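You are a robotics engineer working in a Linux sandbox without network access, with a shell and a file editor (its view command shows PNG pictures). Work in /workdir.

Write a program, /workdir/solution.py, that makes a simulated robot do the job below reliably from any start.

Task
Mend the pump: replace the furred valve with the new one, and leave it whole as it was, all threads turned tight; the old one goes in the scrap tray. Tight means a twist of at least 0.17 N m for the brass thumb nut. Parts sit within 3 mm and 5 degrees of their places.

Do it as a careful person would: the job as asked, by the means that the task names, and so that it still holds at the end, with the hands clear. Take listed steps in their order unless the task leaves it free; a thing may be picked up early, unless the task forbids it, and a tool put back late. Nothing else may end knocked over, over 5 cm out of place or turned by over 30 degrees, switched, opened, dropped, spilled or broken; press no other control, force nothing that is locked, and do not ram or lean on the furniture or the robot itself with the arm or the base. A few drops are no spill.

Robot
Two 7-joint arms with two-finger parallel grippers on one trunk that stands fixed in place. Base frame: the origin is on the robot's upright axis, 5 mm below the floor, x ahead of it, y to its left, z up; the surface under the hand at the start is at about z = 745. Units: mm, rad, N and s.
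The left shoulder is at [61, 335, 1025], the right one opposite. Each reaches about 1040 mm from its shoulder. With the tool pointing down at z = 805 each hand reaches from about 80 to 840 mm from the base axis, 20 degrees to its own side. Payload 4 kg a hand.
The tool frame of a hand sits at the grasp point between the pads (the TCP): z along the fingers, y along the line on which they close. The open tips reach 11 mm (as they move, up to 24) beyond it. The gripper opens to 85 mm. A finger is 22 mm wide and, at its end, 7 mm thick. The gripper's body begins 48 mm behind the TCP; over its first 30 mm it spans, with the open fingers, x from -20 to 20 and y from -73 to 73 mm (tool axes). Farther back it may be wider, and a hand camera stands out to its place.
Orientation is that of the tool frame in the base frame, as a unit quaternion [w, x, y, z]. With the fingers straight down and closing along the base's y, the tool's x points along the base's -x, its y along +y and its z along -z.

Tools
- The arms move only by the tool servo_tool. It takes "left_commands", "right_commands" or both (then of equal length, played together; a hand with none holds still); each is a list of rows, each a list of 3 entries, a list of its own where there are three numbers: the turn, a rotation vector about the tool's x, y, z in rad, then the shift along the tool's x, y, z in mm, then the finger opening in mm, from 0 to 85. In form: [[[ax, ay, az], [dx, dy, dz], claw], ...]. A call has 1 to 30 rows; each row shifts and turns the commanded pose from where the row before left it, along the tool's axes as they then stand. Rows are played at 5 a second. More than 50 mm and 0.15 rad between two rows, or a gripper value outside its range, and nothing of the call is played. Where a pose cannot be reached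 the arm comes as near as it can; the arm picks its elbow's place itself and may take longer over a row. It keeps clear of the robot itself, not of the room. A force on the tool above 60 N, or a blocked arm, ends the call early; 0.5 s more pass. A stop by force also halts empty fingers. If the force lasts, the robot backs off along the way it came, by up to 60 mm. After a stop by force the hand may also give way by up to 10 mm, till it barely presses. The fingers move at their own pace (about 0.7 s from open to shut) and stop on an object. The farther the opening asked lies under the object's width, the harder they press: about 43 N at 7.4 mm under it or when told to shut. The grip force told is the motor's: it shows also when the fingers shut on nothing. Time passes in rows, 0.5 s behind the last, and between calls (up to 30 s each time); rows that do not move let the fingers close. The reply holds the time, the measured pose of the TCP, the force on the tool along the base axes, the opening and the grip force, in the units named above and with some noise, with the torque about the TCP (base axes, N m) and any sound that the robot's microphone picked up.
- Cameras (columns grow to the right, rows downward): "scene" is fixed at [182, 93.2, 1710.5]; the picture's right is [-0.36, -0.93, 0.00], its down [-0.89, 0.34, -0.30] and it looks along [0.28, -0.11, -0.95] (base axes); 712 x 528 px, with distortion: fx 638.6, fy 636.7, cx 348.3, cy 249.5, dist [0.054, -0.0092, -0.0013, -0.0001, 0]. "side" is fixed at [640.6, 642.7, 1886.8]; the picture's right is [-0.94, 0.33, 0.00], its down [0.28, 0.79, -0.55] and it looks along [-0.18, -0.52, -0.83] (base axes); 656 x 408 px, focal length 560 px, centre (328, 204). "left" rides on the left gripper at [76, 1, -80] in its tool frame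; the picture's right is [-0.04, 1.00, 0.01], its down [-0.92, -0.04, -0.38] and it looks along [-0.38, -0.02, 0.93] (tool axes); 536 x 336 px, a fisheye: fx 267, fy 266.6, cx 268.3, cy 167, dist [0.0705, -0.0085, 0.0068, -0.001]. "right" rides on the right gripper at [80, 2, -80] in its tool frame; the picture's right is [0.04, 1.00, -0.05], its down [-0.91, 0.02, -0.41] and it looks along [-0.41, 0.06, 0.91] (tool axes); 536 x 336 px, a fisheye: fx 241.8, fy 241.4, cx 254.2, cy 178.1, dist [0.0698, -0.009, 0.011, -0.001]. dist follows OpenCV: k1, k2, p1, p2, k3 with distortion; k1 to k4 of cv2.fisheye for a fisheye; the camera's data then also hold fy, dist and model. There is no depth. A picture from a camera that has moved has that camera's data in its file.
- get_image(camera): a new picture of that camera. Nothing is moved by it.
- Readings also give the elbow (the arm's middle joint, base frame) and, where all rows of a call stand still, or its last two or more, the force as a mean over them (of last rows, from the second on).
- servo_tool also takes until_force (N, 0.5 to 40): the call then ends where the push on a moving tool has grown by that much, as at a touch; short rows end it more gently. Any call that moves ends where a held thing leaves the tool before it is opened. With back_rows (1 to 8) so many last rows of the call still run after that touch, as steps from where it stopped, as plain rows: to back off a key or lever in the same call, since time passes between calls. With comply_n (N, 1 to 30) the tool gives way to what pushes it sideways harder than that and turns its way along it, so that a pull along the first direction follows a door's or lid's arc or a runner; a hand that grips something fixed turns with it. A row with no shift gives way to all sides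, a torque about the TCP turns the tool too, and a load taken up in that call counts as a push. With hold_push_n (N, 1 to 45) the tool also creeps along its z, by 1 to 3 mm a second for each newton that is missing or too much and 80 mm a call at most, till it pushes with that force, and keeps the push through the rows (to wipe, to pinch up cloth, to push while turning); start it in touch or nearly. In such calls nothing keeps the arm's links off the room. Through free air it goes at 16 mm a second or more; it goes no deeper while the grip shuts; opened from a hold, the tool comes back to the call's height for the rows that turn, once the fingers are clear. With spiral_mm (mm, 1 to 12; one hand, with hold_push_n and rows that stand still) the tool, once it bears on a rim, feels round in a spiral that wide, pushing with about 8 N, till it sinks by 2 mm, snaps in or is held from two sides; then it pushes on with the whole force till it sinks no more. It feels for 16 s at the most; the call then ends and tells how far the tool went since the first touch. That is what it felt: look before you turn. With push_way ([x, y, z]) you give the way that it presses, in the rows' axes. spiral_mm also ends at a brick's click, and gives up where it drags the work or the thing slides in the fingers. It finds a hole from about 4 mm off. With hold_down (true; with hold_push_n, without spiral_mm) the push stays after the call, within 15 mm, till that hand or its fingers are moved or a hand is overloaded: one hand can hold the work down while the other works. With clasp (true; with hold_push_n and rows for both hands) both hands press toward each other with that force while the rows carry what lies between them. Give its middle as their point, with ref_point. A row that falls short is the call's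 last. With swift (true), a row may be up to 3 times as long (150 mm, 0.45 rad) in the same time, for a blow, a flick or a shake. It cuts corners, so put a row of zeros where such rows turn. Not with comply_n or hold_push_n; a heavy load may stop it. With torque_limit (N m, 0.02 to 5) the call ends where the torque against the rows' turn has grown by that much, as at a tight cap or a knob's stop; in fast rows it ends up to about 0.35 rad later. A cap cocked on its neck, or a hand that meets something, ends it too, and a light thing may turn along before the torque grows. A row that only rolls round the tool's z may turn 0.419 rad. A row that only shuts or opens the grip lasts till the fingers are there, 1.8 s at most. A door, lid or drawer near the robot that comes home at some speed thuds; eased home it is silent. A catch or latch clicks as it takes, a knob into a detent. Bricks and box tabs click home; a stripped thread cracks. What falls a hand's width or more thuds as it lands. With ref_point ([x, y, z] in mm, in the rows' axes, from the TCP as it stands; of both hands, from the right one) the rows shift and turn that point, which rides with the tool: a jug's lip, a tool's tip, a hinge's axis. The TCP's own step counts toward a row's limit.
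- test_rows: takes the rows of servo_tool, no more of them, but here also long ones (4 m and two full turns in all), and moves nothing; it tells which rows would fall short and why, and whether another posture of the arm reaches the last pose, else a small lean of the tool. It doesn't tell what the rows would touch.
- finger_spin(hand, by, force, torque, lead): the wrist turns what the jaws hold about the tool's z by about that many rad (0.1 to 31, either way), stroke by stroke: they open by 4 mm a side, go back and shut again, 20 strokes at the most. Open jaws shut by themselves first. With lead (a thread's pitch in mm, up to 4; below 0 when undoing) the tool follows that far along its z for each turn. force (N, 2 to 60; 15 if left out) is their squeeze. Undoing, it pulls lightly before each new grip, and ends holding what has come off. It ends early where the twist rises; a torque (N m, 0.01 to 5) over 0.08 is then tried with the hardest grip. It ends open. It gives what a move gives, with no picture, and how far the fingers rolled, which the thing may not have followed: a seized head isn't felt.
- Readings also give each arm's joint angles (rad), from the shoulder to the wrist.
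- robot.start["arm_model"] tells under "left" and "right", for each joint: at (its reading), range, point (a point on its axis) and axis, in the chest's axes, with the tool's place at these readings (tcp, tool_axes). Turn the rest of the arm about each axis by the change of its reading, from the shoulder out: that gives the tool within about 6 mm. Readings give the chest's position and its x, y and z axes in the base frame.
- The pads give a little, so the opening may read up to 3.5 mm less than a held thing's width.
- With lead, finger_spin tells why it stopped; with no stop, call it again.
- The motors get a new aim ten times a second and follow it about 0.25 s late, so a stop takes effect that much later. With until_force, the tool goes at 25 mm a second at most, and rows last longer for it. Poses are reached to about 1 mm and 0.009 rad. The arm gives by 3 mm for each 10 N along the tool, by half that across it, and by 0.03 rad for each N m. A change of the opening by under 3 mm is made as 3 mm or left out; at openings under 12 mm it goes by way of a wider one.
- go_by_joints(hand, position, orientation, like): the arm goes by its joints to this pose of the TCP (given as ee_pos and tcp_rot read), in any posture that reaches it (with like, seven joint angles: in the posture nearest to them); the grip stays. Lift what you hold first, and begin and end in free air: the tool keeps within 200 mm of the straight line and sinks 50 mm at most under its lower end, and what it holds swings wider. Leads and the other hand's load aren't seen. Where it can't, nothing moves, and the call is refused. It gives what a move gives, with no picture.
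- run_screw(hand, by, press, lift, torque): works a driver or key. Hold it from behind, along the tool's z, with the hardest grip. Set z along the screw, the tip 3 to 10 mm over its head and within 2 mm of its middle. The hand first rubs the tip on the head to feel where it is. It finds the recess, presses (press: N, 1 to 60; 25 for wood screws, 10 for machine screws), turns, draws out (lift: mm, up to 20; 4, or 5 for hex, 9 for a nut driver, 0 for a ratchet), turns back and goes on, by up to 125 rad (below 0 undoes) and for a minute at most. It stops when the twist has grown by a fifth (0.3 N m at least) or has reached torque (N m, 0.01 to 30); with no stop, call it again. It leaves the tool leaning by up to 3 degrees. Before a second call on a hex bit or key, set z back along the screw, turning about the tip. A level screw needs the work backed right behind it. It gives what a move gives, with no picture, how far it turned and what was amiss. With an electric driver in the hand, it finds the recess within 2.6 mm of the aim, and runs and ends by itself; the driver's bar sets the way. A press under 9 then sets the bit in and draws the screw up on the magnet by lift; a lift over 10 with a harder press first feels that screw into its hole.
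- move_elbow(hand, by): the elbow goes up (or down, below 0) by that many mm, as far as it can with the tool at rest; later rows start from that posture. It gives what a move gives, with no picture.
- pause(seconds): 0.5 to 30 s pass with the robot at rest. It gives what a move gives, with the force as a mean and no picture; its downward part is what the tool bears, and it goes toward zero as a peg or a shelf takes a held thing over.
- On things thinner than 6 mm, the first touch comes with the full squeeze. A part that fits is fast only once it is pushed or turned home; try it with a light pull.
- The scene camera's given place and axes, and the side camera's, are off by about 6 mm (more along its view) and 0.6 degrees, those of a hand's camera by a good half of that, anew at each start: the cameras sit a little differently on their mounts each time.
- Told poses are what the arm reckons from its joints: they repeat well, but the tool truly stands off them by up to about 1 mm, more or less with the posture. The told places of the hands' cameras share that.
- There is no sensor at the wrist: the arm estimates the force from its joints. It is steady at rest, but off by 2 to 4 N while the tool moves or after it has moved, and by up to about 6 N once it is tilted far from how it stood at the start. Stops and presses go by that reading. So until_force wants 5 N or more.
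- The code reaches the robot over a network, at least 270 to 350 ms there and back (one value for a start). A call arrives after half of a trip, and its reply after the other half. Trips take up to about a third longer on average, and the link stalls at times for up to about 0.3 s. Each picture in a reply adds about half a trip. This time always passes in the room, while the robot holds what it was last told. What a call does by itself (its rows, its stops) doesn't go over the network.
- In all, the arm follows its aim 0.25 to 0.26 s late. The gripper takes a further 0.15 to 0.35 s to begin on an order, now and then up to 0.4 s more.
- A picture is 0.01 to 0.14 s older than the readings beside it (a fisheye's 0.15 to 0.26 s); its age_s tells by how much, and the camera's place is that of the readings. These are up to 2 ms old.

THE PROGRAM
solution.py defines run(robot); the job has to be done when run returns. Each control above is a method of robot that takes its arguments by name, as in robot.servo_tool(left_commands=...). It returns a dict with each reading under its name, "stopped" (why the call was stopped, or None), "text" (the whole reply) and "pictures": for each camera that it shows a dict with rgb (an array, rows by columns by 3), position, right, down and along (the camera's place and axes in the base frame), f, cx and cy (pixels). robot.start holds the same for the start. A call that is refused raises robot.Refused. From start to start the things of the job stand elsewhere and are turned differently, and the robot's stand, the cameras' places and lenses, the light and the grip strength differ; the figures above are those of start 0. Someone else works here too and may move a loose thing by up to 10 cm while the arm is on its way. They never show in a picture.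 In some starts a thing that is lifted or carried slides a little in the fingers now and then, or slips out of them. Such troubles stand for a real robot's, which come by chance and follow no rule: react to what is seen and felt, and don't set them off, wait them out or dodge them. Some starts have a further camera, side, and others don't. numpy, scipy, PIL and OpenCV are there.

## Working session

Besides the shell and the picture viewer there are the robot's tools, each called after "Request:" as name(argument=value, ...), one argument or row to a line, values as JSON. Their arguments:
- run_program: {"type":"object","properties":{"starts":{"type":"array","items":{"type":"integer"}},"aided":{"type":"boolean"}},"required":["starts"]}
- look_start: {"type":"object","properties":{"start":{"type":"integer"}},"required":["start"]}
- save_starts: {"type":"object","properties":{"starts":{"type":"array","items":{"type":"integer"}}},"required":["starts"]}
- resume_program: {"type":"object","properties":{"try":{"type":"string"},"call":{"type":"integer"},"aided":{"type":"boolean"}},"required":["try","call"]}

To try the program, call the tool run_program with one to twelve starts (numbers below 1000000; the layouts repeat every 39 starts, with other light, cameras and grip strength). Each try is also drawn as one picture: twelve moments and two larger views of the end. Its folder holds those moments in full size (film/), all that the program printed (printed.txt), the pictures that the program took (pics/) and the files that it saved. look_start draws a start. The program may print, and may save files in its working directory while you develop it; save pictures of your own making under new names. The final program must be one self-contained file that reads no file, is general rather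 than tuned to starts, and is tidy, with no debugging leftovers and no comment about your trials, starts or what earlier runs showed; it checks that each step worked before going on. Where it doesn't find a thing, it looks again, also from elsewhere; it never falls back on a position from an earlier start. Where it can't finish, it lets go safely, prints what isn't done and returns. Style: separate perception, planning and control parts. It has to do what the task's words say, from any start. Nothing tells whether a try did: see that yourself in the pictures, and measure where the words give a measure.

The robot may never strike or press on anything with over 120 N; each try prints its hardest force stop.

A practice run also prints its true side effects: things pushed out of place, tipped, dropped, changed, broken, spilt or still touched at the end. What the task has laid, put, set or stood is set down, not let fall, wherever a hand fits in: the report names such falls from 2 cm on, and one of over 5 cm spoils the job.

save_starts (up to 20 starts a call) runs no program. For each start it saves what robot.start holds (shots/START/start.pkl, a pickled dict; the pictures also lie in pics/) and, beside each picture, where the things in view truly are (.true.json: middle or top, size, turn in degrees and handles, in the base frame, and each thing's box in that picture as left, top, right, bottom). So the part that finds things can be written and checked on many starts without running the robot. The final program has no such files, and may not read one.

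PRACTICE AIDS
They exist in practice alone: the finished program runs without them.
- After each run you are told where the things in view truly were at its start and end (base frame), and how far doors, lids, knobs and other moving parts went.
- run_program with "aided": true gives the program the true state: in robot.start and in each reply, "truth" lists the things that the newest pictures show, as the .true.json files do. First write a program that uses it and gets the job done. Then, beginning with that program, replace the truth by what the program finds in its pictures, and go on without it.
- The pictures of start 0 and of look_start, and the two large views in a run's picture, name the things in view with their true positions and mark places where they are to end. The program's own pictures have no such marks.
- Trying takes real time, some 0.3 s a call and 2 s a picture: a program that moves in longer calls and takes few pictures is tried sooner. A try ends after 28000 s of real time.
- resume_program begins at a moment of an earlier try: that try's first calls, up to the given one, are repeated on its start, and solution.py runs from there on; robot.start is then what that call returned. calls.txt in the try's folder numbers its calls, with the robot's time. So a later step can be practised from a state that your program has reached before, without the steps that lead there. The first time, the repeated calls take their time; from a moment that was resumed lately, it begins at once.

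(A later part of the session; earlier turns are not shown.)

```bash
cd /workdir && cat src/a_head.py src/b_perception.py | tail -n +521; cat src/c_planning.py
```

```text
        logs = np.log(plan.blur(plan.rgb, 2.4) + 15)
        light, colour = logs[..., 1], logs[..., ::2] - logs[..., 1:2]
        slope = (np.hypot(*np.gradient(light, self.cell))
                 + 2 * np.hypot(*np.gradient(colour, self.cell, axis=(0, 1))).max(-1))
        smooth = ndimage.binary_opening(slope < 0.014, iterations=2)
        bench = largest_patch(smooth & seen & (light > math.log(75)))
        if not bench.any():
            return
        like = np.linalg.norm(colour - np.median(colour[bench], 0), axis=-1) < 0.12
        like &= abs(light - np.median(light[bench])) < 0.5
        labels = ndimage.label(smooth)[0]
        votes = np.bincount(labels.ravel(), (seen * (like - 0.6)).ravel())
        bare = smooth & (votes > 20)[labels]
        self.looks[seen] = 0.6 * self.looks[seen] + 1
        self.bare_looks[seen] = 0.6 * self.bare_looks[seen] + bare[seen]
        self.update()

    def update(self):
        bare = self.bare_looks > 0.62 * self.looks
        labels = ndimage.label(~bare, np.ones((3, 3)))[0]
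        bare |= (np.bincount(labels.ravel()) < 40)[labels]
        bare = largest_patch(ndimage.binary_opening(bare, iterations=3))
        inside, outside = (ndimage.distance_transform_edt(mask) for mask in (bare, ~bare))
        self.room = self.cell * (inside - outside)
        self.outline = self.cell * ndimage.distance_transform_edt(self.room > -100) > 90


# ---------------------------------------------------------------------------
# Planning
# ---------------------------------------------------------------------------

TIP_LENGTH = 24.0           # from the TCP to the ends of nearly shut fingers
FINGER_WIDTH = 22.0
WRIST_LENGTH = 333.5        # from the finger ends to the wrist joint
UPPER_ARM, FOREARM = 420.8, 314.5
ARM_LENGTH = 731.0          # from the shoulder to the wrist joint, just short of straight
ARM_FOLDED = 270.0
WRIST_BEND = 1.9            # just short of its stop
YAW_RANGE = 2.75            # either side of the wrist's middle position
POINTING_DOWN = np.diag([-1.0, 1.0, -1.0])
GRIP_PLAY = 10.0            # how much wider than a part the fingers open
GRIP_TILTS = (0.0, 0.2, 0.35, 0.5)      # tilted further, the camera would meet the bench
ROLLED_TILT = -0.7          # of a hand that has rolled a part over


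@dataclass
class Pump:
    """The pump as one arm has measured it."""
    foot: np.ndarray
    yaw: float
    scale: float
    studs: np.ndarray

    def level(self, height):
        return self.foot[2] + self.scale * height

    def on_axis(self, height):
        return at_height(self.foot, self.level(height))

    def on_stud(self, index, height):
        return at_height(self.studs[index], self.level(height))

    def columns(self, closed):
        """Upright cylinders (x, y, radius, bottom, top) that enclose the pump."""
        top = PLATE_HEIGHT + NUT.height + 3 if closed else STUD_HEIGHT
        columns = [(self.foot, BODY_RADIUS, 0, PLATE_HEIGHT if closed else BODY_HEIGHT)]
        columns += [(stud, LUG_RADIUS, 70, top) for stud in self.studs]
        if closed:
            barbs = self.foot + (BARB_REACH - 10) * heading(self.yaw + np.radians([90, -90]))
            columns += [(barb, 12, BODY_HEIGHT, PLATE_HEIGHT) for barb in barbs]
            columns += [(self.foot, HEAD.grip_width / 2, 0, KNOB_HEIGHT)]
        return [(*place[:2], self.scale * radius, self.level(low), self.level(high))
                for place, radius, low, high in columns]


@dataclass(eq=False)
class Part:
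    shape: Shape
    pose: Pose                          # where it was last known to be
    fitted: bool = True                 # whether it sits in the pump
    fallen: bool = False                # whether it lies as it fell
    spot: Optional[np.ndarray] = None   # its place on the bench
    flips: int = 0                      # goes that are left for getting it the right way up

    def note_fall(self, place):
        self.pose, self.fitted, self.fallen, self.flips = Pose(place, 0.0), False, True, 4

    def columns(self, foot):
        x, y, z = foot
        return [(x, y, self.shape.radius, z, z + self.shape.face),
                (x, y, self.shape.grip_width / 2, z, z + self.shape.height)]


def tray_columns(pose):
    """Upright cylinders along the rim of the tray."""
    ways = heading(around(48))
    rim = ways / abs(ways).max(1, keepdims=True) * [*np.flip(TRAY_SIZE) / 2, 0]
    return [(x, y, 3, z, z + TRAY_HEIGHT)
            for x, y, z in pose.foot + rim @ rotation(pose.yaw * UP).T]


def hand_axes(yaw, tilt):
    return rotation(yaw * UP) @ rotation([0, -tilt, 0]) @ POINTING_DOWN


class Reach:
    """What one arm can get at, and how its hand has to stand there."""

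    def __init__(self, side):
        self.sign = 1 if side == 'left' else -1
        self.shoulder = np.array([60.0, 330.0 * self.sign, 1025.0])
        self.rest = np.array([430.0, 580.0 * self.sign, 1040.0])

    def span(self, tips):
        return np.linalg.norm(tips + WRIST_LENGTH * UP - self.shoulder, axis=-1)

    def shortfall(self, tips):
        """By how much the upright hand fails to reach these places."""
        span = self.span(tips)
        return np.maximum(0, np.maximum(span - ARM_LENGTH, ARM_FOLDED - span))

    def middle_yaw(self, tip):
        return bearing(tip - self.shoulder) + self.sign * math.pi

    def nearest_yaw(self, tip, yaw):
        """The yaw in the wrist's range that faces most nearly the given way."""
        middle = self.middle_yaw(tip)
        return middle + np.clip(wrap(yaw - middle), -YAW_RANGE, YAW_RANGE)

    def lean(self, tip, pointing):
        """The turn by which a hand that points this way has to lean over to get so far."""
        way = tip - self.shoulder
        length = np.linalg.norm(way)
        cosine = (length ** 2 + WRIST_LENGTH ** 2 - ARM_LENGTH ** 2) / (2 * length * WRIST_LENGTH)
        angle = math.acos(pointing @ way / length) - math.acos(np.clip(cosine, -1, 1))
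        pivot = np.cross(pointing, way)
        return max(0.0, angle) * pivot / np.linalg.norm(pivot)

    def axes(self, tip, yaw, tilt):
        axes = hand_axes(yaw, tilt)
        return rotation(self.lean(tip, axes[:, 2])) @ axes

    def wrist_bend(self, tip, pointing):
        """The angle between forearm and hand, with the elbow up."""
        way = tip - WRIST_LENGTH * pointing - self.shoulder
        span = np.clip(np.linalg.norm(way), ARM_FOLDED, ARM_LENGTH)
        droop = math.acos((span ** 2 + FOREARM ** 2 - UPPER_ARM ** 2) / (2 * span * FOREARM))
        slope = math.asin(way[2] / np.linalg.norm(way)) - droop
        forearm = math.cos(slope) * heading(bearing(way)) + math.sin(slope) * UP
        return math.acos(np.clip(forearm @ pointing, -1, 1))

    def strain(self, tip, yaw, tilt):
        """High where the wrist is twisted or bent too far, or the forearm comes down too low."""
        twist, pointing = abs(yaw - self.middle_yaw(tip)), hand_axes(yaw, tilt)[:, 2]
        excess = (twist - YAW_RANGE,
                  self.wrist_bend(tip + 1.2 * KNOB_HEIGHT * UP, pointing) - WRIST_BEND,
                  pointing @ heading(bearing(tip - self.shoulder)) - 0.5)
        return (twist + 1000 * np.maximum(0, excess).sum()
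                + 300 * np.linalg.norm(self.lean(tip, pointing)))

    def least_turn(self, tip, yaw, symmetry, start):
        """Of the yaws that are like this one, the nearest to `start` in the wrist's range."""
        middle = self.middle_yaw(tip)
        spare = max(0.0, YAW_RANGE - symmetry / 2)
        start = np.clip(start, middle - spare, middle + spare)
        return start + wrap(yaw - start, symmetry)


def hand_spheres(tip, axes, opening):
    """Middles and radii of spheres that enclose fingers, wrist and camera."""
    half = opening / 2
    fingers = ((half + 2, 10, 9), (half + 5, 30, 12), (half + 16, 55, 18), (40, 85, 22))
    wrist = [(0, 0, -125, 42), (0, 0, -170, 46), (0, 0, -240, 60)]
    camera = [(80, 0, -112, 25), (75, 0, -185, 45)]
    spheres = np.array(wrist + camera + [(0, side * y, -back, radius)
                                         for side in (1, -1) for y, back, radius in fingers])
    return tip + spheres[:, :3] @ axes.T, spheres[:, 3]


def grip_point(shape, foot, tilt):
    """Where the tip goes to grip a part. The corners of tilted fingers need more height."""
    return foot + (shape.grip_height + FINGER_WIDTH / 2 * abs(math.sin(tilt))) * UP


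def marks_hidden(shape, turn):
    """How badly a part that is held at this turn against the hand hides its marks."""
    facing = -shape.marks @ heading(-turn) / (np.linalg.norm(shape.marks[0]) + 1e-9)
    return 1 - np.sort(facing)[-2:][0]


class Surroundings:
    """What a hand or a part has to keep clear of."""

    def __init__(self, bench, columns):
        self.bench, self.columns = bench, np.array(columns)

    def stance_cost(self, reach, shape, foot, yaw, tilt):
        """High where the hand comes near a thing, hangs over unknown ground or is strained."""
        tip = grip_point(shape, foot, tilt)
        middles, radii = hand_spheres(tip, reach.axes(tip, yaw, tilt), shape.grip_width + GRIP_PLAY)
        across = apart(middles[:, None], self.columns) - self.columns[:, 2]
        z = middles[:, 2:]
        upward = np.maximum(self.columns[:, 3] - z, z - self.columns[:, 4])
        clearance = (np.hypot(np.maximum(across, 0), np.maximum(upward, 0)) - radii[:, None]).min()
        overhang = (radii - self.bench.value(self.bench.room, middles)).max()
        return (4 * max(0, 20 - clearance) + 30 * max(0, 5 - clearance) + 0.2 * max(0, overhang)
                + reach.strain(tip, yaw, tilt))

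    def stance_to_grip(self, reach, part, dislike):
        """The best yaw and tilt for gripping a loose part; `dislike` rates a yaw besides."""
        shape, pose = part.shape, part.pose
        middle = reach.middle_yaw(pose.foot)

        def cost(stance):
            yaw, tilt = stance
            return (self.stance_cost(reach, shape, pose.foot, yaw, tilt) + dislike(yaw)
                    + 30 * marks_hidden(shape, pose.yaw - yaw) + 100 * (tilt > 0) + 100 * tilt)

        yaws = middle + wrap(pose.yaw + around(12) - middle)
        return min(((yaw, tilt) for yaw in yaws for tilt in GRIP_TILTS), key=cost)

    def stance_to_roll_over(self, reach, part, yaws):
        """The best of these yaws for gripping a part, with as much tilt as there is room for."""
        middle = reach.middle_yaw(part.pose.foot)

        def cost(stance):
            yaw, tilt = stance
            return self.stance_cost(reach, part.shape, part.pose.foot, yaw, tilt) - 150 * tilt

        yaws = middle + wrap(yaws - middle)
        return min(((yaw, tilt) for yaw in yaws for tilt in GRIP_TILTS), key=cost)

    def yaw_to_set_down(self, reach, shape, foot, tilt, start):
        """The best yaw for setting a part down, for a hand that now has the yaw `start`."""
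        middle = reach.middle_yaw(foot)
        return min(middle + wrap(start + around(36) - middle), key=lambda yaw:
                   self.stance_cost(reach, shape, foot, yaw, tilt) + 15 * abs(yaw - start))

    def parking_spot(self, radius, source, reaches):
        """Bare bench for a thing of this radius: roomy, off the edge, and near its source."""
        points, room = self.bench.points, self.bench.room
        for column in self.columns:
            room = np.minimum(room, apart(points, column) - column[2])
        spare = room - max(radius, 30)
        cost = 2 * np.maximum(0, 25 - spare) + 0.25 * apart(points, source)
        cost -= 200 * self.bench.blur(self.bench.outline, 90)
        for reach, weight in zip(reaches, (10, 1)):
            low, high = (reach.shortfall(points + share * KNOB_HEIGHT * UP) for share in (0.7, 1.3))
            cost += weight * (low + 0.05 * high)
        cost[(spare < 3) | (apart(points, self.bench.centre) < 135)] = np.inf
        if not np.isfinite(cost.min()):
            raise Trouble('there is no free place on the bench')
        return points[np.unravel_index(np.argmin(cost), cost.shape)]
```

```bash
cd /workdir && sed -n 1,540p src/d_control.py
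```

```text
# ---------------------------------------------------------------------------
# Control: one hand
# ---------------------------------------------------------------------------

SHUT, OPEN = 0.0, 85.0
TOUCH_FORCE = 5.0
ARM_GIVE = 1.2              # mm for each N, at the most
ROW_SHIFT, ROW_TURN, ROW_ROLL, CALL_ROWS = 48.0, 0.145, 0.41, 30    # what servo_tool takes


@dataclass
class Leg:
    """One straight piece of a hand's way. What is left out stays as it is."""
    to: Optional[np.ndarray] = None
    rise: float = 0.0
    yaw: Optional[float] = None
    tilt: Optional[float] = None
    opening: Optional[float] = None
    pace: float = 35.0      # mm a row
    roll: float = 0.125     # rad a row


@dataclass
class Hold:
    """How a part sits in the fingers."""
    part: Part
    height: float           # of the tip over the part's foot
    turn: float             # of the part against the hand
    tilt: float             # that the hand needs to set the part down


class Hand:
    """Moves one hand and reads its senses."""

    def __init__(self, robot, side):
        self.robot, self.side, self.reach = robot, side, Reach(side)
        self.reply = robot.start
        self.opening = min(OPEN, self.width)
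        self.mount = np.zeros(6)
        self.pump = None
        self.hold = None
        self.adopt_pose()

    def reading(self, name):
        return np.array(self.reply[f'{self.side}_{name}'], float)

    @property
    def width(self):
        return float(self.reading('gripper_width'))

    @property
    def axes(self):
        return Rotation.from_quat(np.roll(self.reading('tcp_rot'), -1)).as_matrix()

    @property
    def tip(self):
        return self.reading('ee_pos') + TIP_LENGTH * self.axes[:, 2]

    @property
    def yaw(self):
        turn = self.axes @ POINTING_DOWN
        yaw = math.atan2(turn[1, 0] - turn[0, 1], turn[0, 0] + turn[1, 1])
        rough = self.reach.middle_yaw(self.tip) - self.reach.sign * self.reading('joint angles')[6]
        return rough + wrap(yaw - rough)

    @property
    def is_folded(self):
        return self.reading('joint angles')[1] < 0

    @property
    def travel_height(self):
        """A height of the tip at which hand and load pass over everything."""
        if self.pump is None:
            return ROUGH_BENCH[2] + KNOB_HEIGHT + 50
        return self.pump.level(KNOB_HEIGHT) + (18 if self.hold else 30)

    def look(self):
        picture = self.robot.get_image(camera=self.side)['pictures'][self.side]
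        return View(picture, self.mount, (self.tip, self.axes, self.width))

    def adopt_pose(self):
        """Take the measured pose for the aim: the commanded pose, from which rows count."""
        self.aim, self.aim_axes = self.reading('ee_pos'), self.axes
        self.goal, self.goal_yaw = self.tip, self.yaw
        upright = self.reach.axes(self.goal, self.goal_yaw, 0.0)
        self.goal_tilt = -Rotation.from_matrix(upright.T @ self.axes).as_rotvec()[1]
        self.doubt = np.full(6, 2.0)    # of the aim, against that of one reading

    def rows_to(self, tip, yaw, tilt):
        """Rows that take the aim to this stance: one, if the limits allow it."""
        axes = self.reach.axes(tip, yaw, tilt)
        shift = tip - TIP_LENGTH * axes[:, 2] - self.aim
        turn = Rotation.from_matrix(self.aim_axes.T @ axes).as_rotvec()
        count = max(np.linalg.norm(shift) / ROW_SHIFT, np.linalg.norm(turn) / ROW_TURN, 1)
        if count > 1 and np.linalg.norm(shift) < 0.5 and np.linalg.norm(turn[:2]) < 0.004:
            turn[:2] = 0
            count = abs(turn[2]) / ROW_ROLL
        count, rows = math.ceil(count), []
        for _ in range(count):
            step = np.round(shift / count @ self.aim_axes, 1)   # as the robot rounds it
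            rows.append([(turn / count).tolist(), step.tolist(), self.opening])
            self.aim = self.aim + self.aim_axes @ step
            self.aim_axes = self.aim_axes @ rotation(turn / count)
        self.goal, self.goal_yaw, self.goal_tilt = tip, yaw, tilt
        return rows

    def rows_for(self, leg):
        tip, yaw, tilt = self.goal, self.goal_yaw, self.goal_tilt
        shift = (0 if leg.to is None else leg.to - tip) + leg.rise * UP
        roll = 0 if leg.yaw is None else leg.yaw - yaw
        swing = 0 if leg.tilt is None else leg.tilt - tilt
        self.opening = float(self.opening if leg.opening is None else leg.opening)
        count = math.ceil(max(np.linalg.norm(shift) / leg.pace, math.hypot(roll, swing) / leg.roll))
        if count == 0:
            return [[[0.0] * 3, [0.0] * 3, self.opening]]
        return [row for share in np.arange(1, count + 1) / count for row in
                self.rows_to(tip + share * shift, yaw + share * roll, tilt + share * swing)]

    def play(self, legs, **stop):
        """Send the legs to the robot; tell why it stopped early, if it did."""
        rows = [row for leg in legs for row in self.rows_for(leg)]
        for first in range(0, len(rows), CALL_ROWS):
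            commands = {f'{self.side}_commands': rows[first:first + CALL_ROWS]}
            self.reply = self.robot.servo_tool(**commands, **stop)
            if self.reply['stopped'] or self.has_lost_hold():
                break
        return self.reply['stopped'] or ''

    def has_lost_hold(self):
        return (self.hold is not None and self.opening == SHUT
                and self.width < 0.5 * self.hold.part.shape.grip_width)

    def move(self, *legs, bound=False, **stop):
        """Go along the legs; tell whether the stop that was asked for ended them.

        A bound hand is held off its aim by what it grips.
        """
        start = self.goal
        why = self.play(legs, **stop)
        if self.has_lost_hold():
            part, self.hold = self.hold.part, None
            self.adopt_pose()
            if not part.fitted:
                part.note_fall(at_height(self.tip, self.pump.foot[2]))
            raise Trouble(f'the {part.shape.name} slipped out of the fingers')
        if 'asked' in why and 'until_force' in stop:
            way = (self.goal - start) / np.linalg.norm(self.goal - start)
            self.rows_to(start + way * (way @ (self.tip - start)), self.goal_yaw, self.goal_tilt)
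            self.doubt[:3] += 3 * abs(way)
        elif why:
            self.adopt_pose()
            if 'asked' not in why:
                raise Trouble(why)
        elif not bound:
            self.settle()
        return bool(why)

    def settle(self):
        """Wait for a free hand to arrive, and keep the reckoning of its aim true."""
        if np.linalg.norm(self.aim - self.reading('ee_pos')) > 1.5:
            self.move(Leg(), Leg(), bound=True)
        shift = self.reading('ee_pos') - self.aim
        turn = Rotation.from_matrix(self.aim_axes.T @ self.axes).as_rotvec()
        if np.linalg.norm(shift) > 5 or np.linalg.norm(turn) > 0.15:
            self.adopt_pose()
            self.move(Leg(tilt=self.goal_tilt / 2), bound=True)     # eases the wrist off its stop
            raise Trouble(f'the {self.side} arm falls short of its aim')
        gain = self.doubt / (self.doubt + 1)
        self.aim = self.aim + gain[:3] * shift
        self.aim_axes = self.aim_axes @ rotation(gain[3:] * turn)
        self.doubt = gain + 0.02

    def travel(self, tip, yaw=None, tilt=0.0, opening=None):
        """Go to a place: up, across above everything, and down."""
        if yaw is None:
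            middle = self.reach.middle_yaw(tip)
            yaw = np.clip(self.goal_yaw, middle - YAW_RANGE, middle + YAW_RANGE)
        height = self.travel_height
        legs = [Leg(to=at_height(tip, max(tip[2], height)), yaw=yaw, tilt=tilt, opening=opening)]
        if self.goal[2] < height - 2:
            legs = [Leg(to=at_height(self.goal, height), pace=30), Leg(), *legs]
        if tip[2] < height:
            legs = [*legs, Leg(), Leg(to=tip, pace=25)]
        self.move(*legs)

    def hover(self, point, yaw=None, higher=0.0):
        """Go above a place to look at it; empty fingers open out of the picture."""
        self.travel(at_height(point, self.travel_height + higher), yaw,
                    opening=None if self.hold else OPEN)

    def approach(self, tip, pace=5.0, force=TOUCH_FORCE, near=0.0):
        """Go straight there, or till something is in the way; tell whether it was.

        The force reading wanders, so a stop that is not `near` counts only if it comes again.
        """
        left = math.inf
        while self.move(Leg(to=tip, pace=pace), until_force=force):
            before, left = left, np.linalg.norm(tip - self.goal)
            if left < near + 0.5 or left > before - 1:
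                return True
        return False

    def feel(self, expected, slack, force=TOUCH_FORCE):
        """Go down till the hand bears on something; tell by how much that is too high."""
        depth = slack + ARM_GIVE * force
        if not self.approach(at_height(self.goal, expected - depth), 1.5, force, depth + slack):
            raise Trouble('nothing was felt under the hand')
        return self.tip[2] - expected

    def touch_top(self, point, slack, yaw=None):
        """The height of what is at about this point, by the shut fingers."""
        self.travel(point + (slack + 4) * UP, yaw, opening=SHUT)
        return point[2] + self.feel(point[2], slack)

    def grip(self, part):
        """Shut the fingers; tell whether the part is between them."""
        shape, pose, opening = part.shape, part.pose, self.opening
        self.move(Leg(opening=SHUT), bound=True)
        if abs(self.width - shape.grip_width) > 3.5:
            self.move(Leg(opening=opening))
            return False
        self.hold = Hold(part, self.tip[2] - pose.foot[2], pose.yaw - self.yaw, self.goal_tilt)
        return True

    def release(self):
        self.move(Leg(opening=min(OPEN, self.width + GRIP_PLAY)), bound=True)
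        self.hold = None

    def unfold(self):
        """Bring a shoulder that is bent over backward into the posture with the longer reach."""
        joints = self.reading('joint angles').tolist()
        like = [wrap(joints[0] + math.pi), -joints[1], wrap(joints[2] + math.pi), *joints[3:]]
        try:
            self.reply = self.robot.go_by_joints(
                hand=self.side, position=self.reading('ee_pos').tolist(),
                orientation=self.reading('tcp_rot').tolist(), like=like)
        except self.robot.Refused:
            return
        self.adopt_pose()

    def rest(self):
        if np.linalg.norm(self.goal - self.reach.rest) > 5:
            self.travel(self.reach.rest)
        if self.is_folded:
            self.unfold()


# ---------------------------------------------------------------------------
# Control: the state of the work
# ---------------------------------------------------------------------------

class Work:
    """The two hands, of which one works at a time, and what is known of the things."""

    def __init__(self, robot):
        self.robot = robot
        self.hand, self.other_hand = Hand(robot, 'left'), Hand(robot, 'right')
        self.bench = self.tray = None
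        self.nuts = []
        self.head = self.old_valve = self.new_valve = None
        self.blocked = []   # columns where something unseen stood in the way

    @property
    def pump(self):
        return self.hand.pump

    def use(self, hand):
        if hand is not self.hand:
            self.hand, self.other_hand = hand, self.hand
        self.other_hand.rest()
        if hand.is_folded:
            hand.rest()
        return hand

    def hand_for(self, *places):
        """The hand that gets best at these places, the first above all; at a tie, that at work."""
        return min((self.hand, self.other_hand),
                   key=lambda hand: [round(hand.reach.shortfall(place) / 2) for place in places])

    def others(self, part):
        return [other for other in (*self.nuts, self.head, self.old_valve, self.new_valve)
                if other is not part]

    def surroundings(self, part):
        """What is in this part's way: pump, tray, the other parts and the places kept for them."""
        columns = self.pump.columns(self.head.fitted) + tray_columns(self.tray) + self.blocked
        for other in self.others(part):
            foot = other.spot if other.fitted else other.pose.foot
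            if foot is not None:
                columns += other.columns(foot)
        return Surroundings(self.bench, columns)

    def note_obstacle(self, place, radius):
        """Remember that something stopped the hand here, at its present height."""
        self.blocked.append((*place[:2], radius, self.pump.foot[2], self.hand.tip[2]))

    def parking_spot(self, part, next_hand):
        spot = self.surroundings(part).parking_spot(
            part.shape.radius, part.pose.foot, (next_hand.reach, self.hand.reach))
        return at_height(spot, self.pump.foot[2])

    def is_open(self, place):
        """Whether the place is on the open part of the bench, where a hand may hover."""
        return (self.bench.value(self.bench.outline, place)[0] > 0
                or apart([self.pump.foot, self.tray.foot], place).min() < 80)

    def is_perched(self, part):
        """Whether a part has fallen onto something else than the bench."""
        return part.fallen and part.pose.foot[2] > self.pump.foot[2] + 2

    def facing_pump(self, place):
        """The yaw at which the camera sees this place from the side away from the pump."""
        return self.hand.reach.nearest_yaw(place, bearing(self.pump.foot - place))


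# ---------------------------------------------------------------------------
# Control: finding things
# ---------------------------------------------------------------------------

SIGHT = 260.0               # how far to the side a hand's camera makes out a part
CAMERA_OFFSET = 70.0        # the tip is about this far beyond what lies under the camera

# Stances for looking at the nuts: twist of the wrist; height over them, way back and aside.
SURVEY = ((2.6, 110, 20, 0), (1.75, 40, 0, 25), (0.9, 110, 30, 0), (0.0, 40, 25, -20),
          (-0.9, 110, 30, 0), (-1.75, 40, -15, 0), (-2.6, 50, 20, 25))


def wide_views(work):
    """Sets of views of the whole bench: at the start, with the arms aside, from the hands."""
    robot, hands = work.robot, (work.hand, work.other_hand)
    yield [View(picture) for picture in robot.start['pictures'].values()]
    for hand in hands:
        hand.rest()
    yield [View(robot.get_image(camera=name)['pictures'][name])
           for name in robot.start['pictures'] if name not in ('left', 'right')]
    for hand in hands:
        for x in (450, 600):
            place = np.array([x, 120 * hand.reach.sign, hand.reach.rest[2]])
            work.use(hand).travel(place, hand.reach.nearest_yaw(place, 0.0), opening=OPEN)
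            yield [hand.look()]


def sight_pump(work):
    """Bring a hand over the pump, trying first where most cameras agree; tell its pose."""
    for views in wide_views(work):
        sightings = [pose for view in views for pose in find_pump(view, ROUGH_BENCH, 450)]
        for foot in (pose.foot for pose in agreed(sightings, 40)):
            hand = work.use(min((work.hand, work.other_hand), key=lambda h: h.reach.span(foot)))
            yaw = hand.reach.nearest_yaw(foot, 0.0)
            hand.travel(foot + 250 * UP - 20 * heading(yaw), yaw, opening=OPEN)
            for pose in find_pump(hand.look(), foot, 130):
                return pose
    raise Trouble('no pump is in sight')


def survey(hand, tops, felt):
    """Look at the nuts from all round, to measure their tops and the hand's own camera."""
    middle = hand.reach.middle_yaw(tops.mean(0))
    way = math.copysign(1, hand.goal_yaw - middle)
    rays = []
    for twist, height, back, aside in SURVEY:
        yaw = middle + way * twist
        hand.travel(tops.mean(0) + rotation(yaw * UP) @ [-back, aside, height], yaw, opening=OPEN)
        view = hand.look()
        for index in np.flatnonzero(view.sees(tops)):
            point = centre_mark(view, NUT_ON_STUD, tops[index], 14)
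            rays += [] if point is None else [Ray(view, index, point)]
        if rays:
            hand.mount, tops = calibrate(rays, tops, felt)
    counts = np.bincount([ray.index for ray in rays], minlength=len(tops))
    if counts.min() < 3 or typical_miss(rays, tops) > 1:
        hand.mount = np.zeros(6)
        raise Trouble('the thumb nuts could not be measured')
    return rays, tops


def measure_pump(work):
    """Find the pump, and get its place by sight and its heights by touch."""
    pose = sight_pump(work)
    hand = work.hand
    tops = HEAD.marks_at(pose.foot + (BODY_HEIGHT + NUT.face) * UP, pose.yaw)
    rays, tops = survey(hand, tops, {})
    hand.mount, tops = calibrate(rays, tops, {1: hand.touch_top(tops[1], 12)})
    axis, yaw, scale = fit_lugs(tops)
    foot = at_height(axis, tops[:, 2].min() - scale * (PLATE_HEIGHT + NUT.face))
    hand.pump = Pump(foot, yaw, scale, tops)
    knob = hand.touch_top(hand.pump.on_axis(KNOB_HEIGHT), 4)
    views = list(dict.fromkeys(ray.view for ray in rays))
    work.bench = BenchMap(foot)
    for view in views:
        work.bench.add(view)
    spot = Surroundings(work.bench, hand.pump.columns(True)).parking_spot(0, foot, [hand.reach])
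    bench = hand.touch_top(spot, 6, work.facing_pump(spot))
    hand.pump = Pump(at_height(axis, bench), yaw, (knob - bench) / KNOB_HEIGHT, tops)
    if abs(hand.pump.scale - scale) > 0.03:
        raise Trouble('the size of the pump as felt is not the one seen')
    take_stock(work, views)


def take_stock(work, views):
    """List the parts, with first guesses for the places of those that lie about."""
    pump = work.pump
    nut, head, old, new = (shape.scaled(pump.scale) for shape in (NUT, HEAD, OLD_VALVE, NEW_VALVE))

    def clearest(find):
        poses = [pose for view in views for pose in find(view)]
        return max(poses, key=lambda pose: pose.score, default=Pose(pump.foot, 0.0))

    work.nuts = [Part(nut, Pose(top - nut.height * UP, 0.0)) for top in pump.studs]
    work.head = Part(head, Pose(pump.on_axis(BODY_HEIGHT), pump.yaw))
    work.old_valve = Part(old, Pose(pump.on_axis(SEAT_HEIGHT), pump.yaw))
    work.new_valve = Part(new, clearest(lambda view: find_parts(view, new, pump.foot, 300)), False)
    work.tray = clearest(lambda view: find_tray(view, pump.foot, 250))


def show_other_hand(work):
    """Let the other arm measure the pump too, since each reckons places a little differently."""
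    pump = work.pump
    hand = work.use(work.other_hand)
    hand.pump = pump
    try:
        _, tops = survey(hand, pump.studs, dict(enumerate(pump.studs[:, 2])))
        axis, yaw, _ = fit_lugs(tops)
        knob = at_height(axis, pump.level(KNOB_HEIGHT))
        higher = 0.0 if hand.reach.shortfall(knob) > 5 else hand.touch_top(knob, 4) - knob[2]
        foot = at_height(axis, pump.foot[2] + higher)
        hand.pump = Pump(foot, yaw, pump.scale, tops + higher * UP)
    except Trouble as trouble:
        print(f'The {hand.side} arm goes by the measures of the other one: {trouble}.')
    work.use(work.other_hand)


def search(work, place):
    """Views of the bench: from over the place, then round it, then round the pump."""
    work.hand.hover(place)
    yield work.hand.look()
    ring = work.pump.foot + 220 * heading(around(6))
    for station in (place, *sorted(ring, key=lambda point: apart(point, place))):
        if not work.hand.hold:
            work.use(work.hand_for(station))
        hand = work.hand
        if work.is_open(station) and hand.reach.shortfall(station) < 40:
            middle = hand.reach.middle_yaw(station)
            for twist in math.copysign(1, hand.goal_yaw - middle) * np.linspace(2.35, -2.35, 4):
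                hand.hover(station, middle + twist, higher=60)
                yield hand.look()


def locate_tray(work):
    for view in search(work, work.tray.foot):
        for pose in find_tray(view, at_height(work.tray.foot, work.pump.foot[2]), 200):
            work.tray = pose
            return
    raise Trouble('the scrap tray is not to be seen')


def unexplained(work, part, view, poses):
    """Those of the sightings that are on the bench, and not of another part."""
    for other in work.others(part):
        top = other.pose.foot + other.shape.face * UP
        if other in work.nuts or not other.fitted:
            poses = [pose for pose in poses if 0.8 * min(other.shape.radius, BODY_RADIUS)
                     < apart(view.slide(pose.foot + part.shape.face * UP, top[2]), top)]
    return [pose for pose in poses if work.is_open(pose.foot)]


def candidates(work, part, view):
    """Sightings that may be this part, upright on the bench or the pump, the likeliest first."""
    pump = work.pump
    poses = find_parts(view, part.shape, at_height(view.position, pump.foot[2]), SIGHT)
    if part.fallen:
        perches = (PLATE_HEIGHT,) if work.head.fitted else (SEAT_HEIGHT, BODY_HEIGHT + 6)
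        poses += [pose for height in (*perches, STUD_HEIGHT)
                  for pose in find_parts(view, part.shape, pump.on_axis(height), 60)
                  if apart(pose.foot, pump.foot) < 60]
    return sorted(unexplained(work, part, view, poses),
                  key=lambda pose: apart(pose.foot, part.pose.foot) - 200 * pose.score)


def toppled_pose(work, part, views):
    """Look straight down at the lumps in these views that may be the part; tell its pose."""
    sightings = []
    for view in views:
        poses = find_toppled(view, part.shape, at_height(view.position, work.pump.foot[2]), SIGHT)
        sightings += unexplained(work, part, view, poses)
    for guess in agreed(sightings, 8):
        hand = work.use(work.hand_for(guess.foot))
        yaw = work.facing_pump(guess.foot)
        hand.hover(guess.foot + CAMERA_OFFSET * heading(yaw), yaw)
        for pose in agreed(find_toppled(hand.look(), part.shape, guess.foot, 12), 8):
            return pose
    return None


def locate(work, part):
    """Find a loose part, wherever it has got to, and measure its pose."""
    views, refuted = [], []
    for view in search(work, part.pose.foot):
        views.append(view)
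        guesses = [pose for pose in candidates(work, part, view)
                   if sum(apart(pose.foot, place) < 12 for place in refuted) < 2]
        for guess in guesses[:3]:
            pose = measure(work, part.shape, guess)
            if pose and pose.foot[2] > work.pump.foot[2] - 5:
                if len(part.shape.marks) == 1:
                    pose.yaw = part.pose.yaw
                if pose.foot[2] < work.pump.foot[2] + (2.5 if part.fallen else 5):
                    pose.foot[2] = work.pump.foot[2]
                part.pose = pose
                return
            refuted.append(guess.foot)
    if part is not work.head and stand_up(work, part, views):
        raise Trouble(f'the {part.shape.name} had toppled over')
    raise Trouble(f'the {part.shape.name} is not to be seen')


def measure(work, shape, guess, yaw=None):
    """The pose of a part near the guess, from two views, or None if they disagree."""
    hand, rays = work.hand, []
    yaw = work.facing_pump(guess.foot) if yaw is None else yaw
    for aside in (45, -45):
        hand.hover(guess.foot + aside * heading(yaw + math.pi / 2), yaw)
        view = hand.look()
        sightings = find_parts(view, shape, guess.foot, 12)
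        if not sightings:
            return None
        foot = sightings[0].foot
        turn = guess.yaw + wrap(sightings[0].yaw - guess.yaw, shape.symmetry)
        rays += (measure_marks(view, shape, foot, turn, 3)
                 or [Ray(view, *mark) for mark in enumerate(shape.marks_at(foot, turn))])
    pose, miss = fit_pose(rays, shape, guess, (20, 20))
    return pose if miss < 1.5 and abs(pose.foot[2] - guess.foot[2]) < 22 else None


# ---------------------------------------------------------------------------
# Control: handling loose parts
# ---------------------------------------------------------------------------

def choose_spot(work, part, next_hand=None):
    """Pick the place on the bench where a part is to wait, and see that it is bare."""
```

```bash
cd /workdir && sed -n 541,1040p src/d_control.py
```

```text
    looked_at = []
    while not any(apart(part.spot, place) < 30 for place in looked_at):
        if part.spot is not None:
            work.hand.hover(part.spot, work.facing_pump(part.spot))
            work.bench.add(work.hand.look())
            looked_at.append(part.spot)
        part.spot = work.parking_spot(part, next_hand or work.hand)


def reach_for(hand, part, yaw, tilt):
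    shape, foot = part.shape, part.pose.foot
    entry = grip_point(shape, foot, tilt) - 55 * hand.reach.axes(foot, yaw, tilt)[:, 2]
    hand.travel(entry, yaw, tilt, shape.grip_width + GRIP_PLAY + 4)


def seize(work, part):
    """Go forward onto a loose part, grip it and lift it a little."""
    hand, shape = work.hand, part.shape
    entry, tilt = hand.goal, hand.goal_tilt
    tip = grip_point(shape, part.pose.foot, tilt)
    hand.move(Leg(to=tip - (shape.height - shape.grip_height + 8) * hand.aim_axes[:, 2], pace=15))
    if hand.approach(tip):
        hand.move(Leg(rise=2))
    is_down = hand.tip[2] < tip[2] + 6
    if not is_down:
        for side in (1, -1):
            work.note_obstacle(hand.tip + side * (hand.width / 2 + 4) * hand.axes[:, 1], 8)
    gripped = is_down and hand.grip(part)
    hand.move(Leg(rise=5, pace=5), Leg(to=entry if tilt else None, pace=20))
    if not gripped:
        raise Trouble(f'the fingers missed the {shape.name}')


def pick_up(work, part, yaw, tilt):
    """Take a part that has just been located, with a last look from close by."""
    hand, shape, pose = work.hand, part.shape, part.pose
    reach_for(hand, part, yaw, tilt)
    view = hand.look()
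    if not any(apart(seen.foot, pose.foot) < 5 for seen in find_parts(view, shape, pose.foot, 5)):
        raise Trouble(f'the {shape.name} is no longer where it was')
    rays = measure_marks(view, shape, pose.foot, pose.yaw, 4)
    if rays:
        part.pose = pose = fit_pose(rays, shape, pose, (3, 0.3))[0]
        if part in work.nuts and part.flips and not tilt and shows_collar(view, shape, pose.foot):
            flip(work, part)
            raise Trouble(f'the {shape.name} lay upside down')
    seize(work, part)


def roll_over(work, part, pose, yaws):
    """Grip a part across its rim at one of these yaws, and roll it over onto open bench."""
    hand, lump = work.hand, Part(part.shape.by_rim(), pose)
    stance = work.surroundings(part).stance_to_roll_over(hand.reach, lump, yaws)
    part.pose, part.spot = pose, None
    choose_spot(work, part)
    reach_for(hand, lump, *stance)
    seize(work, lump)
    hand.hold = Hold(part, 0.45 * part.shape.height, 0.0, ROLLED_TILT)
    park(work)


def stand_up(work, part, views):
    """Roll a part over if it is seen toppled, and tell so. One that was rolled goes on that way."""
    pose = toppled_pose(work, part, views)
    if pose:
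        yaw = part.pose.yaw + wrap(pose.yaw - part.pose.yaw, math.pi)
        roll_over(work, part, pose, yaw + around(2 if part.fallen else 1))
    return pose is not None


def flip(work, nut):
    """Roll a nut from its top onto its side, and on onto its foot."""
    nut.flips -= 1
    roll_over(work, nut, nut.pose, around(12))
    work.hand.hover(nut.pose.foot)
    stand_up(work, nut, [work.hand.look()])


def set_down(work, foot):
    """Put the held part down there and let go, unless it meets something higher."""
    hand, hold = work.hand, work.hand.hold
    part, tip = hold.part, foot + hold.height * UP
    yaw = work.surroundings(part).yaw_to_set_down(
        hand.reach, part.shape, foot, hold.tilt, hand.goal_yaw)
    hand.travel(tip + (TRAY_HEIGHT + 12) * UP, yaw, hold.tilt)
    if hand.approach(tip + 11 * UP) or hand.feel(tip[2], 5) > 10:
        return False
    part.pose, part.fallen = Pose(at_height(hand.tip, foot[2]), hand.yaw + hold.turn), False
    hand.release()
    return True


def park(work):
    """Set the held part down at its place on the bench, or at the next free one."""
    part = work.hand.hold.part
    while True:
        if part.spot is None:
            part.spot = work.parking_spot(part, work.hand)
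        if set_down(work, part.spot):
            return
        work.note_obstacle(part.spot, 30)
        part.spot = None


def put_aside(work, part, next_hand):
    """Move a part that lies awkwardly to open bench, within reach of the given hand."""
    if work.hand_for(part.pose.foot) is not work.hand:
        work.use(work.other_hand)
    part.spot = None
    choose_spot(work, part, next_hand)
    locate(work, part)
    stance = work.surroundings(part).stance_to_grip(work.hand.reach, part, lambda yaw: 0)
    pick_up(work, part, *stance)
    park(work)


def fetch(work, part, destination, yaw_there=None):
    """Get a loose part squarely into a hand that reaches its destination.

    `yaw_there` is the yaw that the part is to have there, if that matters.
    """
    def dislike(yaw):
        reach = work.hand.reach
        middle = reach.middle_yaw(destination)
        if yaw_there is None:
            return 3 * abs(middle + YAW_RANGE - yaw)
        turn = yaw_there - part.pose.yaw
        end = reach.least_turn(destination, yaw + turn, part.shape.symmetry, yaw)
        return 5 * abs(end - yaw) + 1000 * max(0, abs(end - middle) - YAW_RANGE)

    for _ in range(4):
        work.use(work.hand_for(grip_point(part.shape, part.pose.foot, 0), destination))
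        locate(work, part)
        tip = grip_point(part.shape, part.pose.foot, 0)
        fitter = work.hand_for(destination, tip)
        yaw, tilt = work.surroundings(part).stance_to_grip(work.hand.reach, part, dislike)
        if tilt or fitter.reach.shortfall(tip) > 5 or work.is_perched(part):
            put_aside(work, part, fitter)
        elif fitter is work.hand:
            part.spot = at_height(part.pose.foot, work.pump.foot[2])
            return pick_up(work, part, yaw, tilt)
    raise Trouble(f'the {part.shape.name} cannot be gripped squarely')


def check_hold(hand):
    """See how the held part sits in the fingers now, and allow for a small slide or turn."""
    hold, shape = hand.hold, hand.hold.part.shape
    guess = Pose(hand.tip - hold.height * UP, hand.yaw + hold.turn)
    rays = measure_marks(hand.look(), shape, guess.foot, guess.yaw, 5 + 0.1 * shape.radius)
    pose = fit_pose(rays, shape, guess, (0.5, 4))[0] if rays else None
    if not pose or apart(pose.foot, guess.foot) > 2 or pose.tilt > math.radians(6):
        raise Trouble(f'the {shape.name} has shifted in the fingers')
    sunk = guess.foot[2] - pose.foot[2]
    if not -3.5 < sunk < 6:
        raise Trouble(f'the {shape.name} has slid in the fingers')
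    if sunk > 1.5:
        hold.height += sunk
    if abs(pose.yaw - guess.yaw) > math.radians(3):
        hold.turn = pose.yaw - hand.yaw


def take_hold(work, part, yaw):
    """Grip a part that sits in the pump."""
    hand, shape, foot = work.hand, part.shape, part.pose.foot
    hand.travel(foot + (shape.height + 6) * UP, yaw, opening=shape.grip_width + GRIP_PLAY)
    if hand.approach(foot + shape.grip_height * UP):
        hand.move(Leg(rise=1.5))
    if not hand.grip(part):
        part.note_fall(foot)
        raise Trouble(f'the {shape.name} is not in its place')


def extract(work, part, height):
    """Lift the head or a valve out of the pump."""
    hand, pump = work.hand, work.pump
    part.pose = Pose(pump.on_axis(height), part.pose.yaw)
    middle = hand.reach.middle_yaw(pump.foot)
    take_hold(work, part, min(
        middle + wrap(part.pose.yaw + around(12) - middle),
        key=lambda yaw: 10 * marks_hidden(part.shape, part.pose.yaw - yaw) + (yaw - middle) ** 2))
    if hand.approach(hand.goal + 26 * UP, force=20):
        raise Trouble(f'the {part.shape.name} does not come out')
    part.fitted = False


def insert(work, height, drop, force):
    """Lower the held valve or head into the pump, in line with it, and press it home."""
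    hand, pump, hold = work.hand, work.pump, work.hand.hold
    part, symmetry, foot = hold.part, hold.part.shape.symmetry, pump.on_axis(height)
    turn = hold.turn
    hand.travel(foot + (hold.height + drop + 9) * UP,
                hand.reach.least_turn(foot, pump.yaw - turn, symmetry, hand.goal_yaw))
    check_hold(hand)
    if hold.turn != turn:
        hand.move(Leg(yaw=hand.goal_yaw + turn - hold.turn))
    if hand.feel(foot[2] + hold.height, 3, force) > 2.5:
        raise Trouble(f'the {part.shape.name} did not go home')
    part.pose, part.fitted, part.fallen, part.spot = Pose(foot, pump.yaw), True, False, None
    hand.release()


# ---------------------------------------------------------------------------
# Control: threads
# ---------------------------------------------------------------------------

STROKE = math.radians(300)      # a whole number of the nut's flats
LEAD = THREAD_PITCH * STROKE / TAU
MOST_STROKES = math.ceil(2.2 * (THREAD_START - PLATE_HEIGHT) / LEAD)
TIGHT_TORQUE = 0.22             # N m; leaves a margin over the 0.17 asked for
STOP_TORQUE = 0.3


def thread_holds(hand):
    """Pull lightly at the gripped nut; tell whether its thread holds it back."""
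    before = hand.tip[2]
    hand.move(Leg(to=at_height(hand.goal, before + 5)), Leg(), bound=True)
    return hand.tip[2] < before + 2.5


def grip_anew(work, index, twist):
    """Let go of the nut on its thread, and take it again with the wrist turned back."""
    hand, hold = work.hand, work.hand.hold
    shape, foot = hold.part.shape, hold.part.pose.foot
    tip = at_height(work.pump.studs[index], foot[2] + shape.grip_height)
    relaxed = at_height(hand.goal, foot[2] + hold.height)
    hold.height = shape.grip_height
    hand.move(Leg(to=relaxed), Leg(opening=shape.grip_width + GRIP_PLAY), Leg(to=tip, tilt=0.0),
              Leg(yaw=hand.reach.middle_yaw(tip) + twist, roll=0.4), Leg(opening=SHUT), bound=True)


def unscrew(work, index):
    """Undo the gripped nut stroke by stroke, till it comes off its stud."""
    hand, nut = work.hand, work.nuts[index]
    for _ in range(MOST_STROKES):
        hand.move(Leg(rise=LEAD, yaw=hand.goal_yaw + STROKE, roll=0.4), bound=True)
        if not thread_holds(hand) and not hand.approach(hand.goal + 12 * UP, force=10):
            nut.fitted, hand.hold.turn = False, 0.0
            return
        nut.pose.foot[2] = min(nut.pose.foot[2] + LEAD, work.pump.level(THREAD_START))
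        grip_anew(work, index, -STROKE / 2)
    raise Trouble('a thumb nut does not come off')


def take_hold_of_nut(work, index, twist):
    nut = work.nuts[index]
    nut.pose.foot = at_height(work.pump.studs[index], nut.pose.foot[2])
    take_hold(work, nut, work.hand.reach.middle_yaw(nut.pose.foot) + twist)


def start_thread(work, index):
    """Set the held nut on its stud and turn it till the thread has it."""
    hand, hold, nut = work.hand, work.hand.hold, work.nuts[index]
    foot = work.pump.on_stud(index, THREAD_START)
    hand.travel(foot + (hold.height + 10) * UP, hand.reach.middle_yaw(foot) + STROKE / 2)
    check_hold(hand)
    too_high = hand.feel(foot[2] + hold.height, 3)
    if not -3.5 < too_high < 4.5:
        raise Trouble('the thumb nut does not sit on its stud')
    hand.move(Leg(rise=-1), Leg(rise=-THREAD_PITCH, yaw=hand.goal_yaw - STROKE, roll=0.3),
              bound=True)
    if not thread_holds(hand):
        raise Trouble('the thumb nut has not caught its thread')
    nut.pose, nut.fitted, nut.fallen, nut.spot = Pose(foot - LEAD * UP, 0.0), True, False, None


def firm_twist(work, index):
    """Turn the nut on slowly till it stops the hand; tell the twist that it then bears."""
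    hand = work.hand
    grip_anew(work, index, STROKE / 6)
    if not hand.move(Leg(yaw=hand.goal_yaw - 1.0, roll=0.04), bound=True, torque_limit=STOP_TORQUE):
        return 0.0
    hand.move(Leg(yaw=hand.goal_yaw - 0.08, roll=0.04), bound=True)
    loaded = hand.reading('torque')[2]
    hand.move(Leg(opening=hand.width + GRIP_PLAY), bound=True)
    return loaded - hand.reading('torque')[2]


def comes_tight(work, index):
    """The torque reading wanders, so the nut has to bear the twist in two of three goes."""
    twists = [firm_twist(work, index)]
    while twists[-1] and len(twists) < 3:
        twists.append(firm_twist(work, index))
    return sum(twist >= TIGHT_TORQUE for twist in twists) >= 2


def tighten(work, index):
    """Run the gripped nut down till it bears, then turn it tight slowly."""
    hand, foot = work.hand, work.nuts[index].pose.foot
    for _ in range(MOST_STROKES):
        grip_anew(work, index, STROKE / 2)
        sink = np.clip(foot[2] - work.pump.level(PLATE_HEIGHT), 0, LEAD)
        foot[2] -= sink
        if hand.move(Leg(rise=-sink, yaw=hand.goal_yaw - STROKE, roll=0.3), bound=True,
                     torque_limit=0.85 * STOP_TORQUE) and comes_tight(work, index):
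            return
    raise Trouble('a thumb nut does not come tight')


# ---------------------------------------------------------------------------
# The job. Each step can be begun again after a mishap.
# ---------------------------------------------------------------------------

ATTEMPTS = 10


def find_supplies(work):
    """Make sure of valve, tray and room for the head before anything is taken apart."""
    if not work.new_valve.pose.score:
        locate(work, work.new_valve)
    if not work.tray.score:
        locate_tray(work)
    work.head.spot = work.parking_spot(work.head, work.hand)


def retrieve(work, part):
    """Find a part that has fallen, and take it away from where it is a hindrance."""
    if part.fallen:
        locate(work, part)
        head = work.head
        if work.is_perched(part) or (
                head.fitted and apart(part.pose.foot, head.spot) < head.shape.radius + 30):
            put_aside(work, part, work.hand)


def remove_nut(work, index):
    nut = work.nuts[index]
    if nut.fitted:
        work.use(work.hand_for(work.pump.studs[index]))
        choose_spot(work, nut)
        take_hold_of_nut(work, index, -STROKE / 2)
        unscrew(work, index)
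        park(work)
    retrieve(work, nut)


def remove_head(work):
    if work.head.fitted:
        work.use(work.hand_for(work.pump.on_axis(KNOB_HEIGHT)))
        choose_spot(work, work.head)
        extract(work, work.head, BODY_HEIGHT)
        park(work)
    retrieve(work, work.head)


def lies_in_tray(work, part):
    work.use(work.hand_for(work.tray.foot))
    locate(work, part)
    locate_tray(work)
    offset = (part.pose.foot - work.tray.foot) @ rotation(work.tray.yaw * UP)
    return np.all(abs(offset[:2]) < np.flip(TRAY_SIZE) / 2 - 0.7 * part.shape.radius)


def lay_in_tray(work):
    locate_tray(work)
    if not set_down(work, at_height(work.tray.foot, work.pump.foot[2] + TRAY_FLOOR)):
        raise Trouble('something is in the way in the scrap tray')


def remove_old_valve(work):
    """Take the valve to the tray, or to where the other hand can if the tray is too far."""
    valve, tray = work.old_valve, work.tray.foot
    if valve.fitted:
        hand = work.use(work.hand_for(work.pump.on_axis(KNOB_HEIGHT), tray))
        if hand.reach.shortfall(tray) > 25:
            choose_spot(work, valve, work.hand_for(tray))
            extract(work, valve, SEAT_HEIGHT)
            park(work)
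        else:
            extract(work, valve, SEAT_HEIGHT)
            lay_in_tray(work)
    retrieve(work, valve)


def scrap_old_valve(work):
    valve = work.old_valve
    if valve.fallen or not lies_in_tray(work, valve):
        fetch(work, valve, work.tray.foot)
        lay_in_tray(work)
        if not lies_in_tray(work, valve):
            raise Trouble('the furred valve is not in the tray')


def fit_new_valve(work):
    valve, top = work.new_valve, work.pump.on_axis(KNOB_HEIGHT)
    if valve.fitted:
        extract(work, valve, SEAT_HEIGHT)
    else:
        fetch(work, valve, top, work.pump.yaw)
    insert(work, SEAT_HEIGHT, BODY_HEIGHT - SEAT_HEIGHT, 12)
    seat = valve.pose
    pose = measure(work, valve.shape, seat, work.hand.reach.nearest_yaw(top, work.hand.goal_yaw))
    valve.pose = pose or seat
    if (not pose or np.linalg.norm(pose.foot - seat.foot) > 2.8 or pose.tilt > math.radians(6)
            or abs(pose.yaw - seat.yaw) > math.radians(3.5)):
        raise Trouble('the new valve does not sit right')


def fit_head(work):
    if work.head.fitted:
        extract(work, work.head, BODY_HEIGHT)
    else:
        fetch(work, work.head, work.pump.on_axis(KNOB_HEIGHT), work.pump.yaw)
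    insert(work, BODY_HEIGHT, STUD_HEIGHT - BODY_HEIGHT, 8)
    knob = work.pump.on_axis(KNOB_HEIGHT)
    if abs(work.hand.touch_top(knob, 3) - knob[2]) > 2:
        raise Trouble('the pump head does not sit right')


def fit_nut(work, index):
    nut = work.nuts[index]
    if nut.fitted:
        take_hold_of_nut(work, index, STROKE / 2)
    else:
        fetch(work, nut, work.pump.studs[index])
        start_thread(work, index)
    tighten(work, index)
    work.hand.release()
    top = work.pump.on_stud(index, PLATE_HEIGHT + NUT.height)
    too_high = work.hand.touch_top(top + 3 * UP, 6) - top[2]
    nut.pose.foot[2] = work.pump.level(PLATE_HEIGHT) + too_high
    if too_high > 1.8:
        take_hold_of_nut(work, index, -STROKE / 2)
        unscrew(work, index)
        raise Trouble('a thumb nut jammed before it was down')


@dataclass
class Step:
    name: str
    action: Callable
    vital: bool = True      # whether the steps after it depend on it


STEPS = (
    Step('find and measure the pump', measure_pump),
    Step('measure the pump with the other arm', show_other_hand),
    Step('find the new valve and the scrap tray', find_supplies),
    *(Step(f'take off thumb nut {i + 1}', partial(remove_nut, index=i)) for i in range(len(LUGS))),
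    Step('take off the pump head', remove_head),
    Step('take out the furred valve', remove_old_valve),
    Step('get the furred valve into the scrap tray', scrap_old_valve, vital=False),
    Step('fit the new valve', fit_new_valve),
    Step('fit the pump head', fit_head),
    *(Step(f'screw on thumb nut {i + 1}', partial(fit_nut, index=i), vital=False)
      for i in range(len(LUGS))),
    Step('see that the furred valve is still in the tray', scrap_old_valve),
)


def free_hand(work):
    """Leave what the hand holds where it is safe."""
    hold = work.hand.hold
    if hold and hold.part.fitted:
        work.hand.release()
    elif hold:
        park(work)


def let_go(work):
    """As a last resort, lower the held part onto whatever is under it."""
    work.hand.approach(at_height(work.hand.goal, work.pump.foot[2]))
    work.hand.release()


def withdraw(work):
    work.hand.rest()


def attempt(work, *actions):
    """Do the actions, beginning again after a mishap; tell whether they got done."""
    for _ in range(ATTEMPTS):
        try:
            for action in actions:
                action(work)
            return True
        except Trouble as trouble:
            print(f'Setback: {trouble}.')
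        except work.robot.Refused as refusal:
            print(f'Setback: {refusal}.')
            work.hand.adopt_pose()
    return False


def run(robot):
    work, undone = Work(robot), []
    for step in STEPS:
        if any(earlier.vital for earlier in undone) or not attempt(work, free_hand, step.action):
            undone.append(step)
    if not attempt(work, free_hand):
        attempt(work, let_go)
    if not attempt(work, withdraw):
        undone.append(Step('take the hands clear', withdraw))
    if undone:
        print('Not done: ' + '; '.join(step.name for step in undone) + '.')
    else:
        print('The pump is mended.')
```

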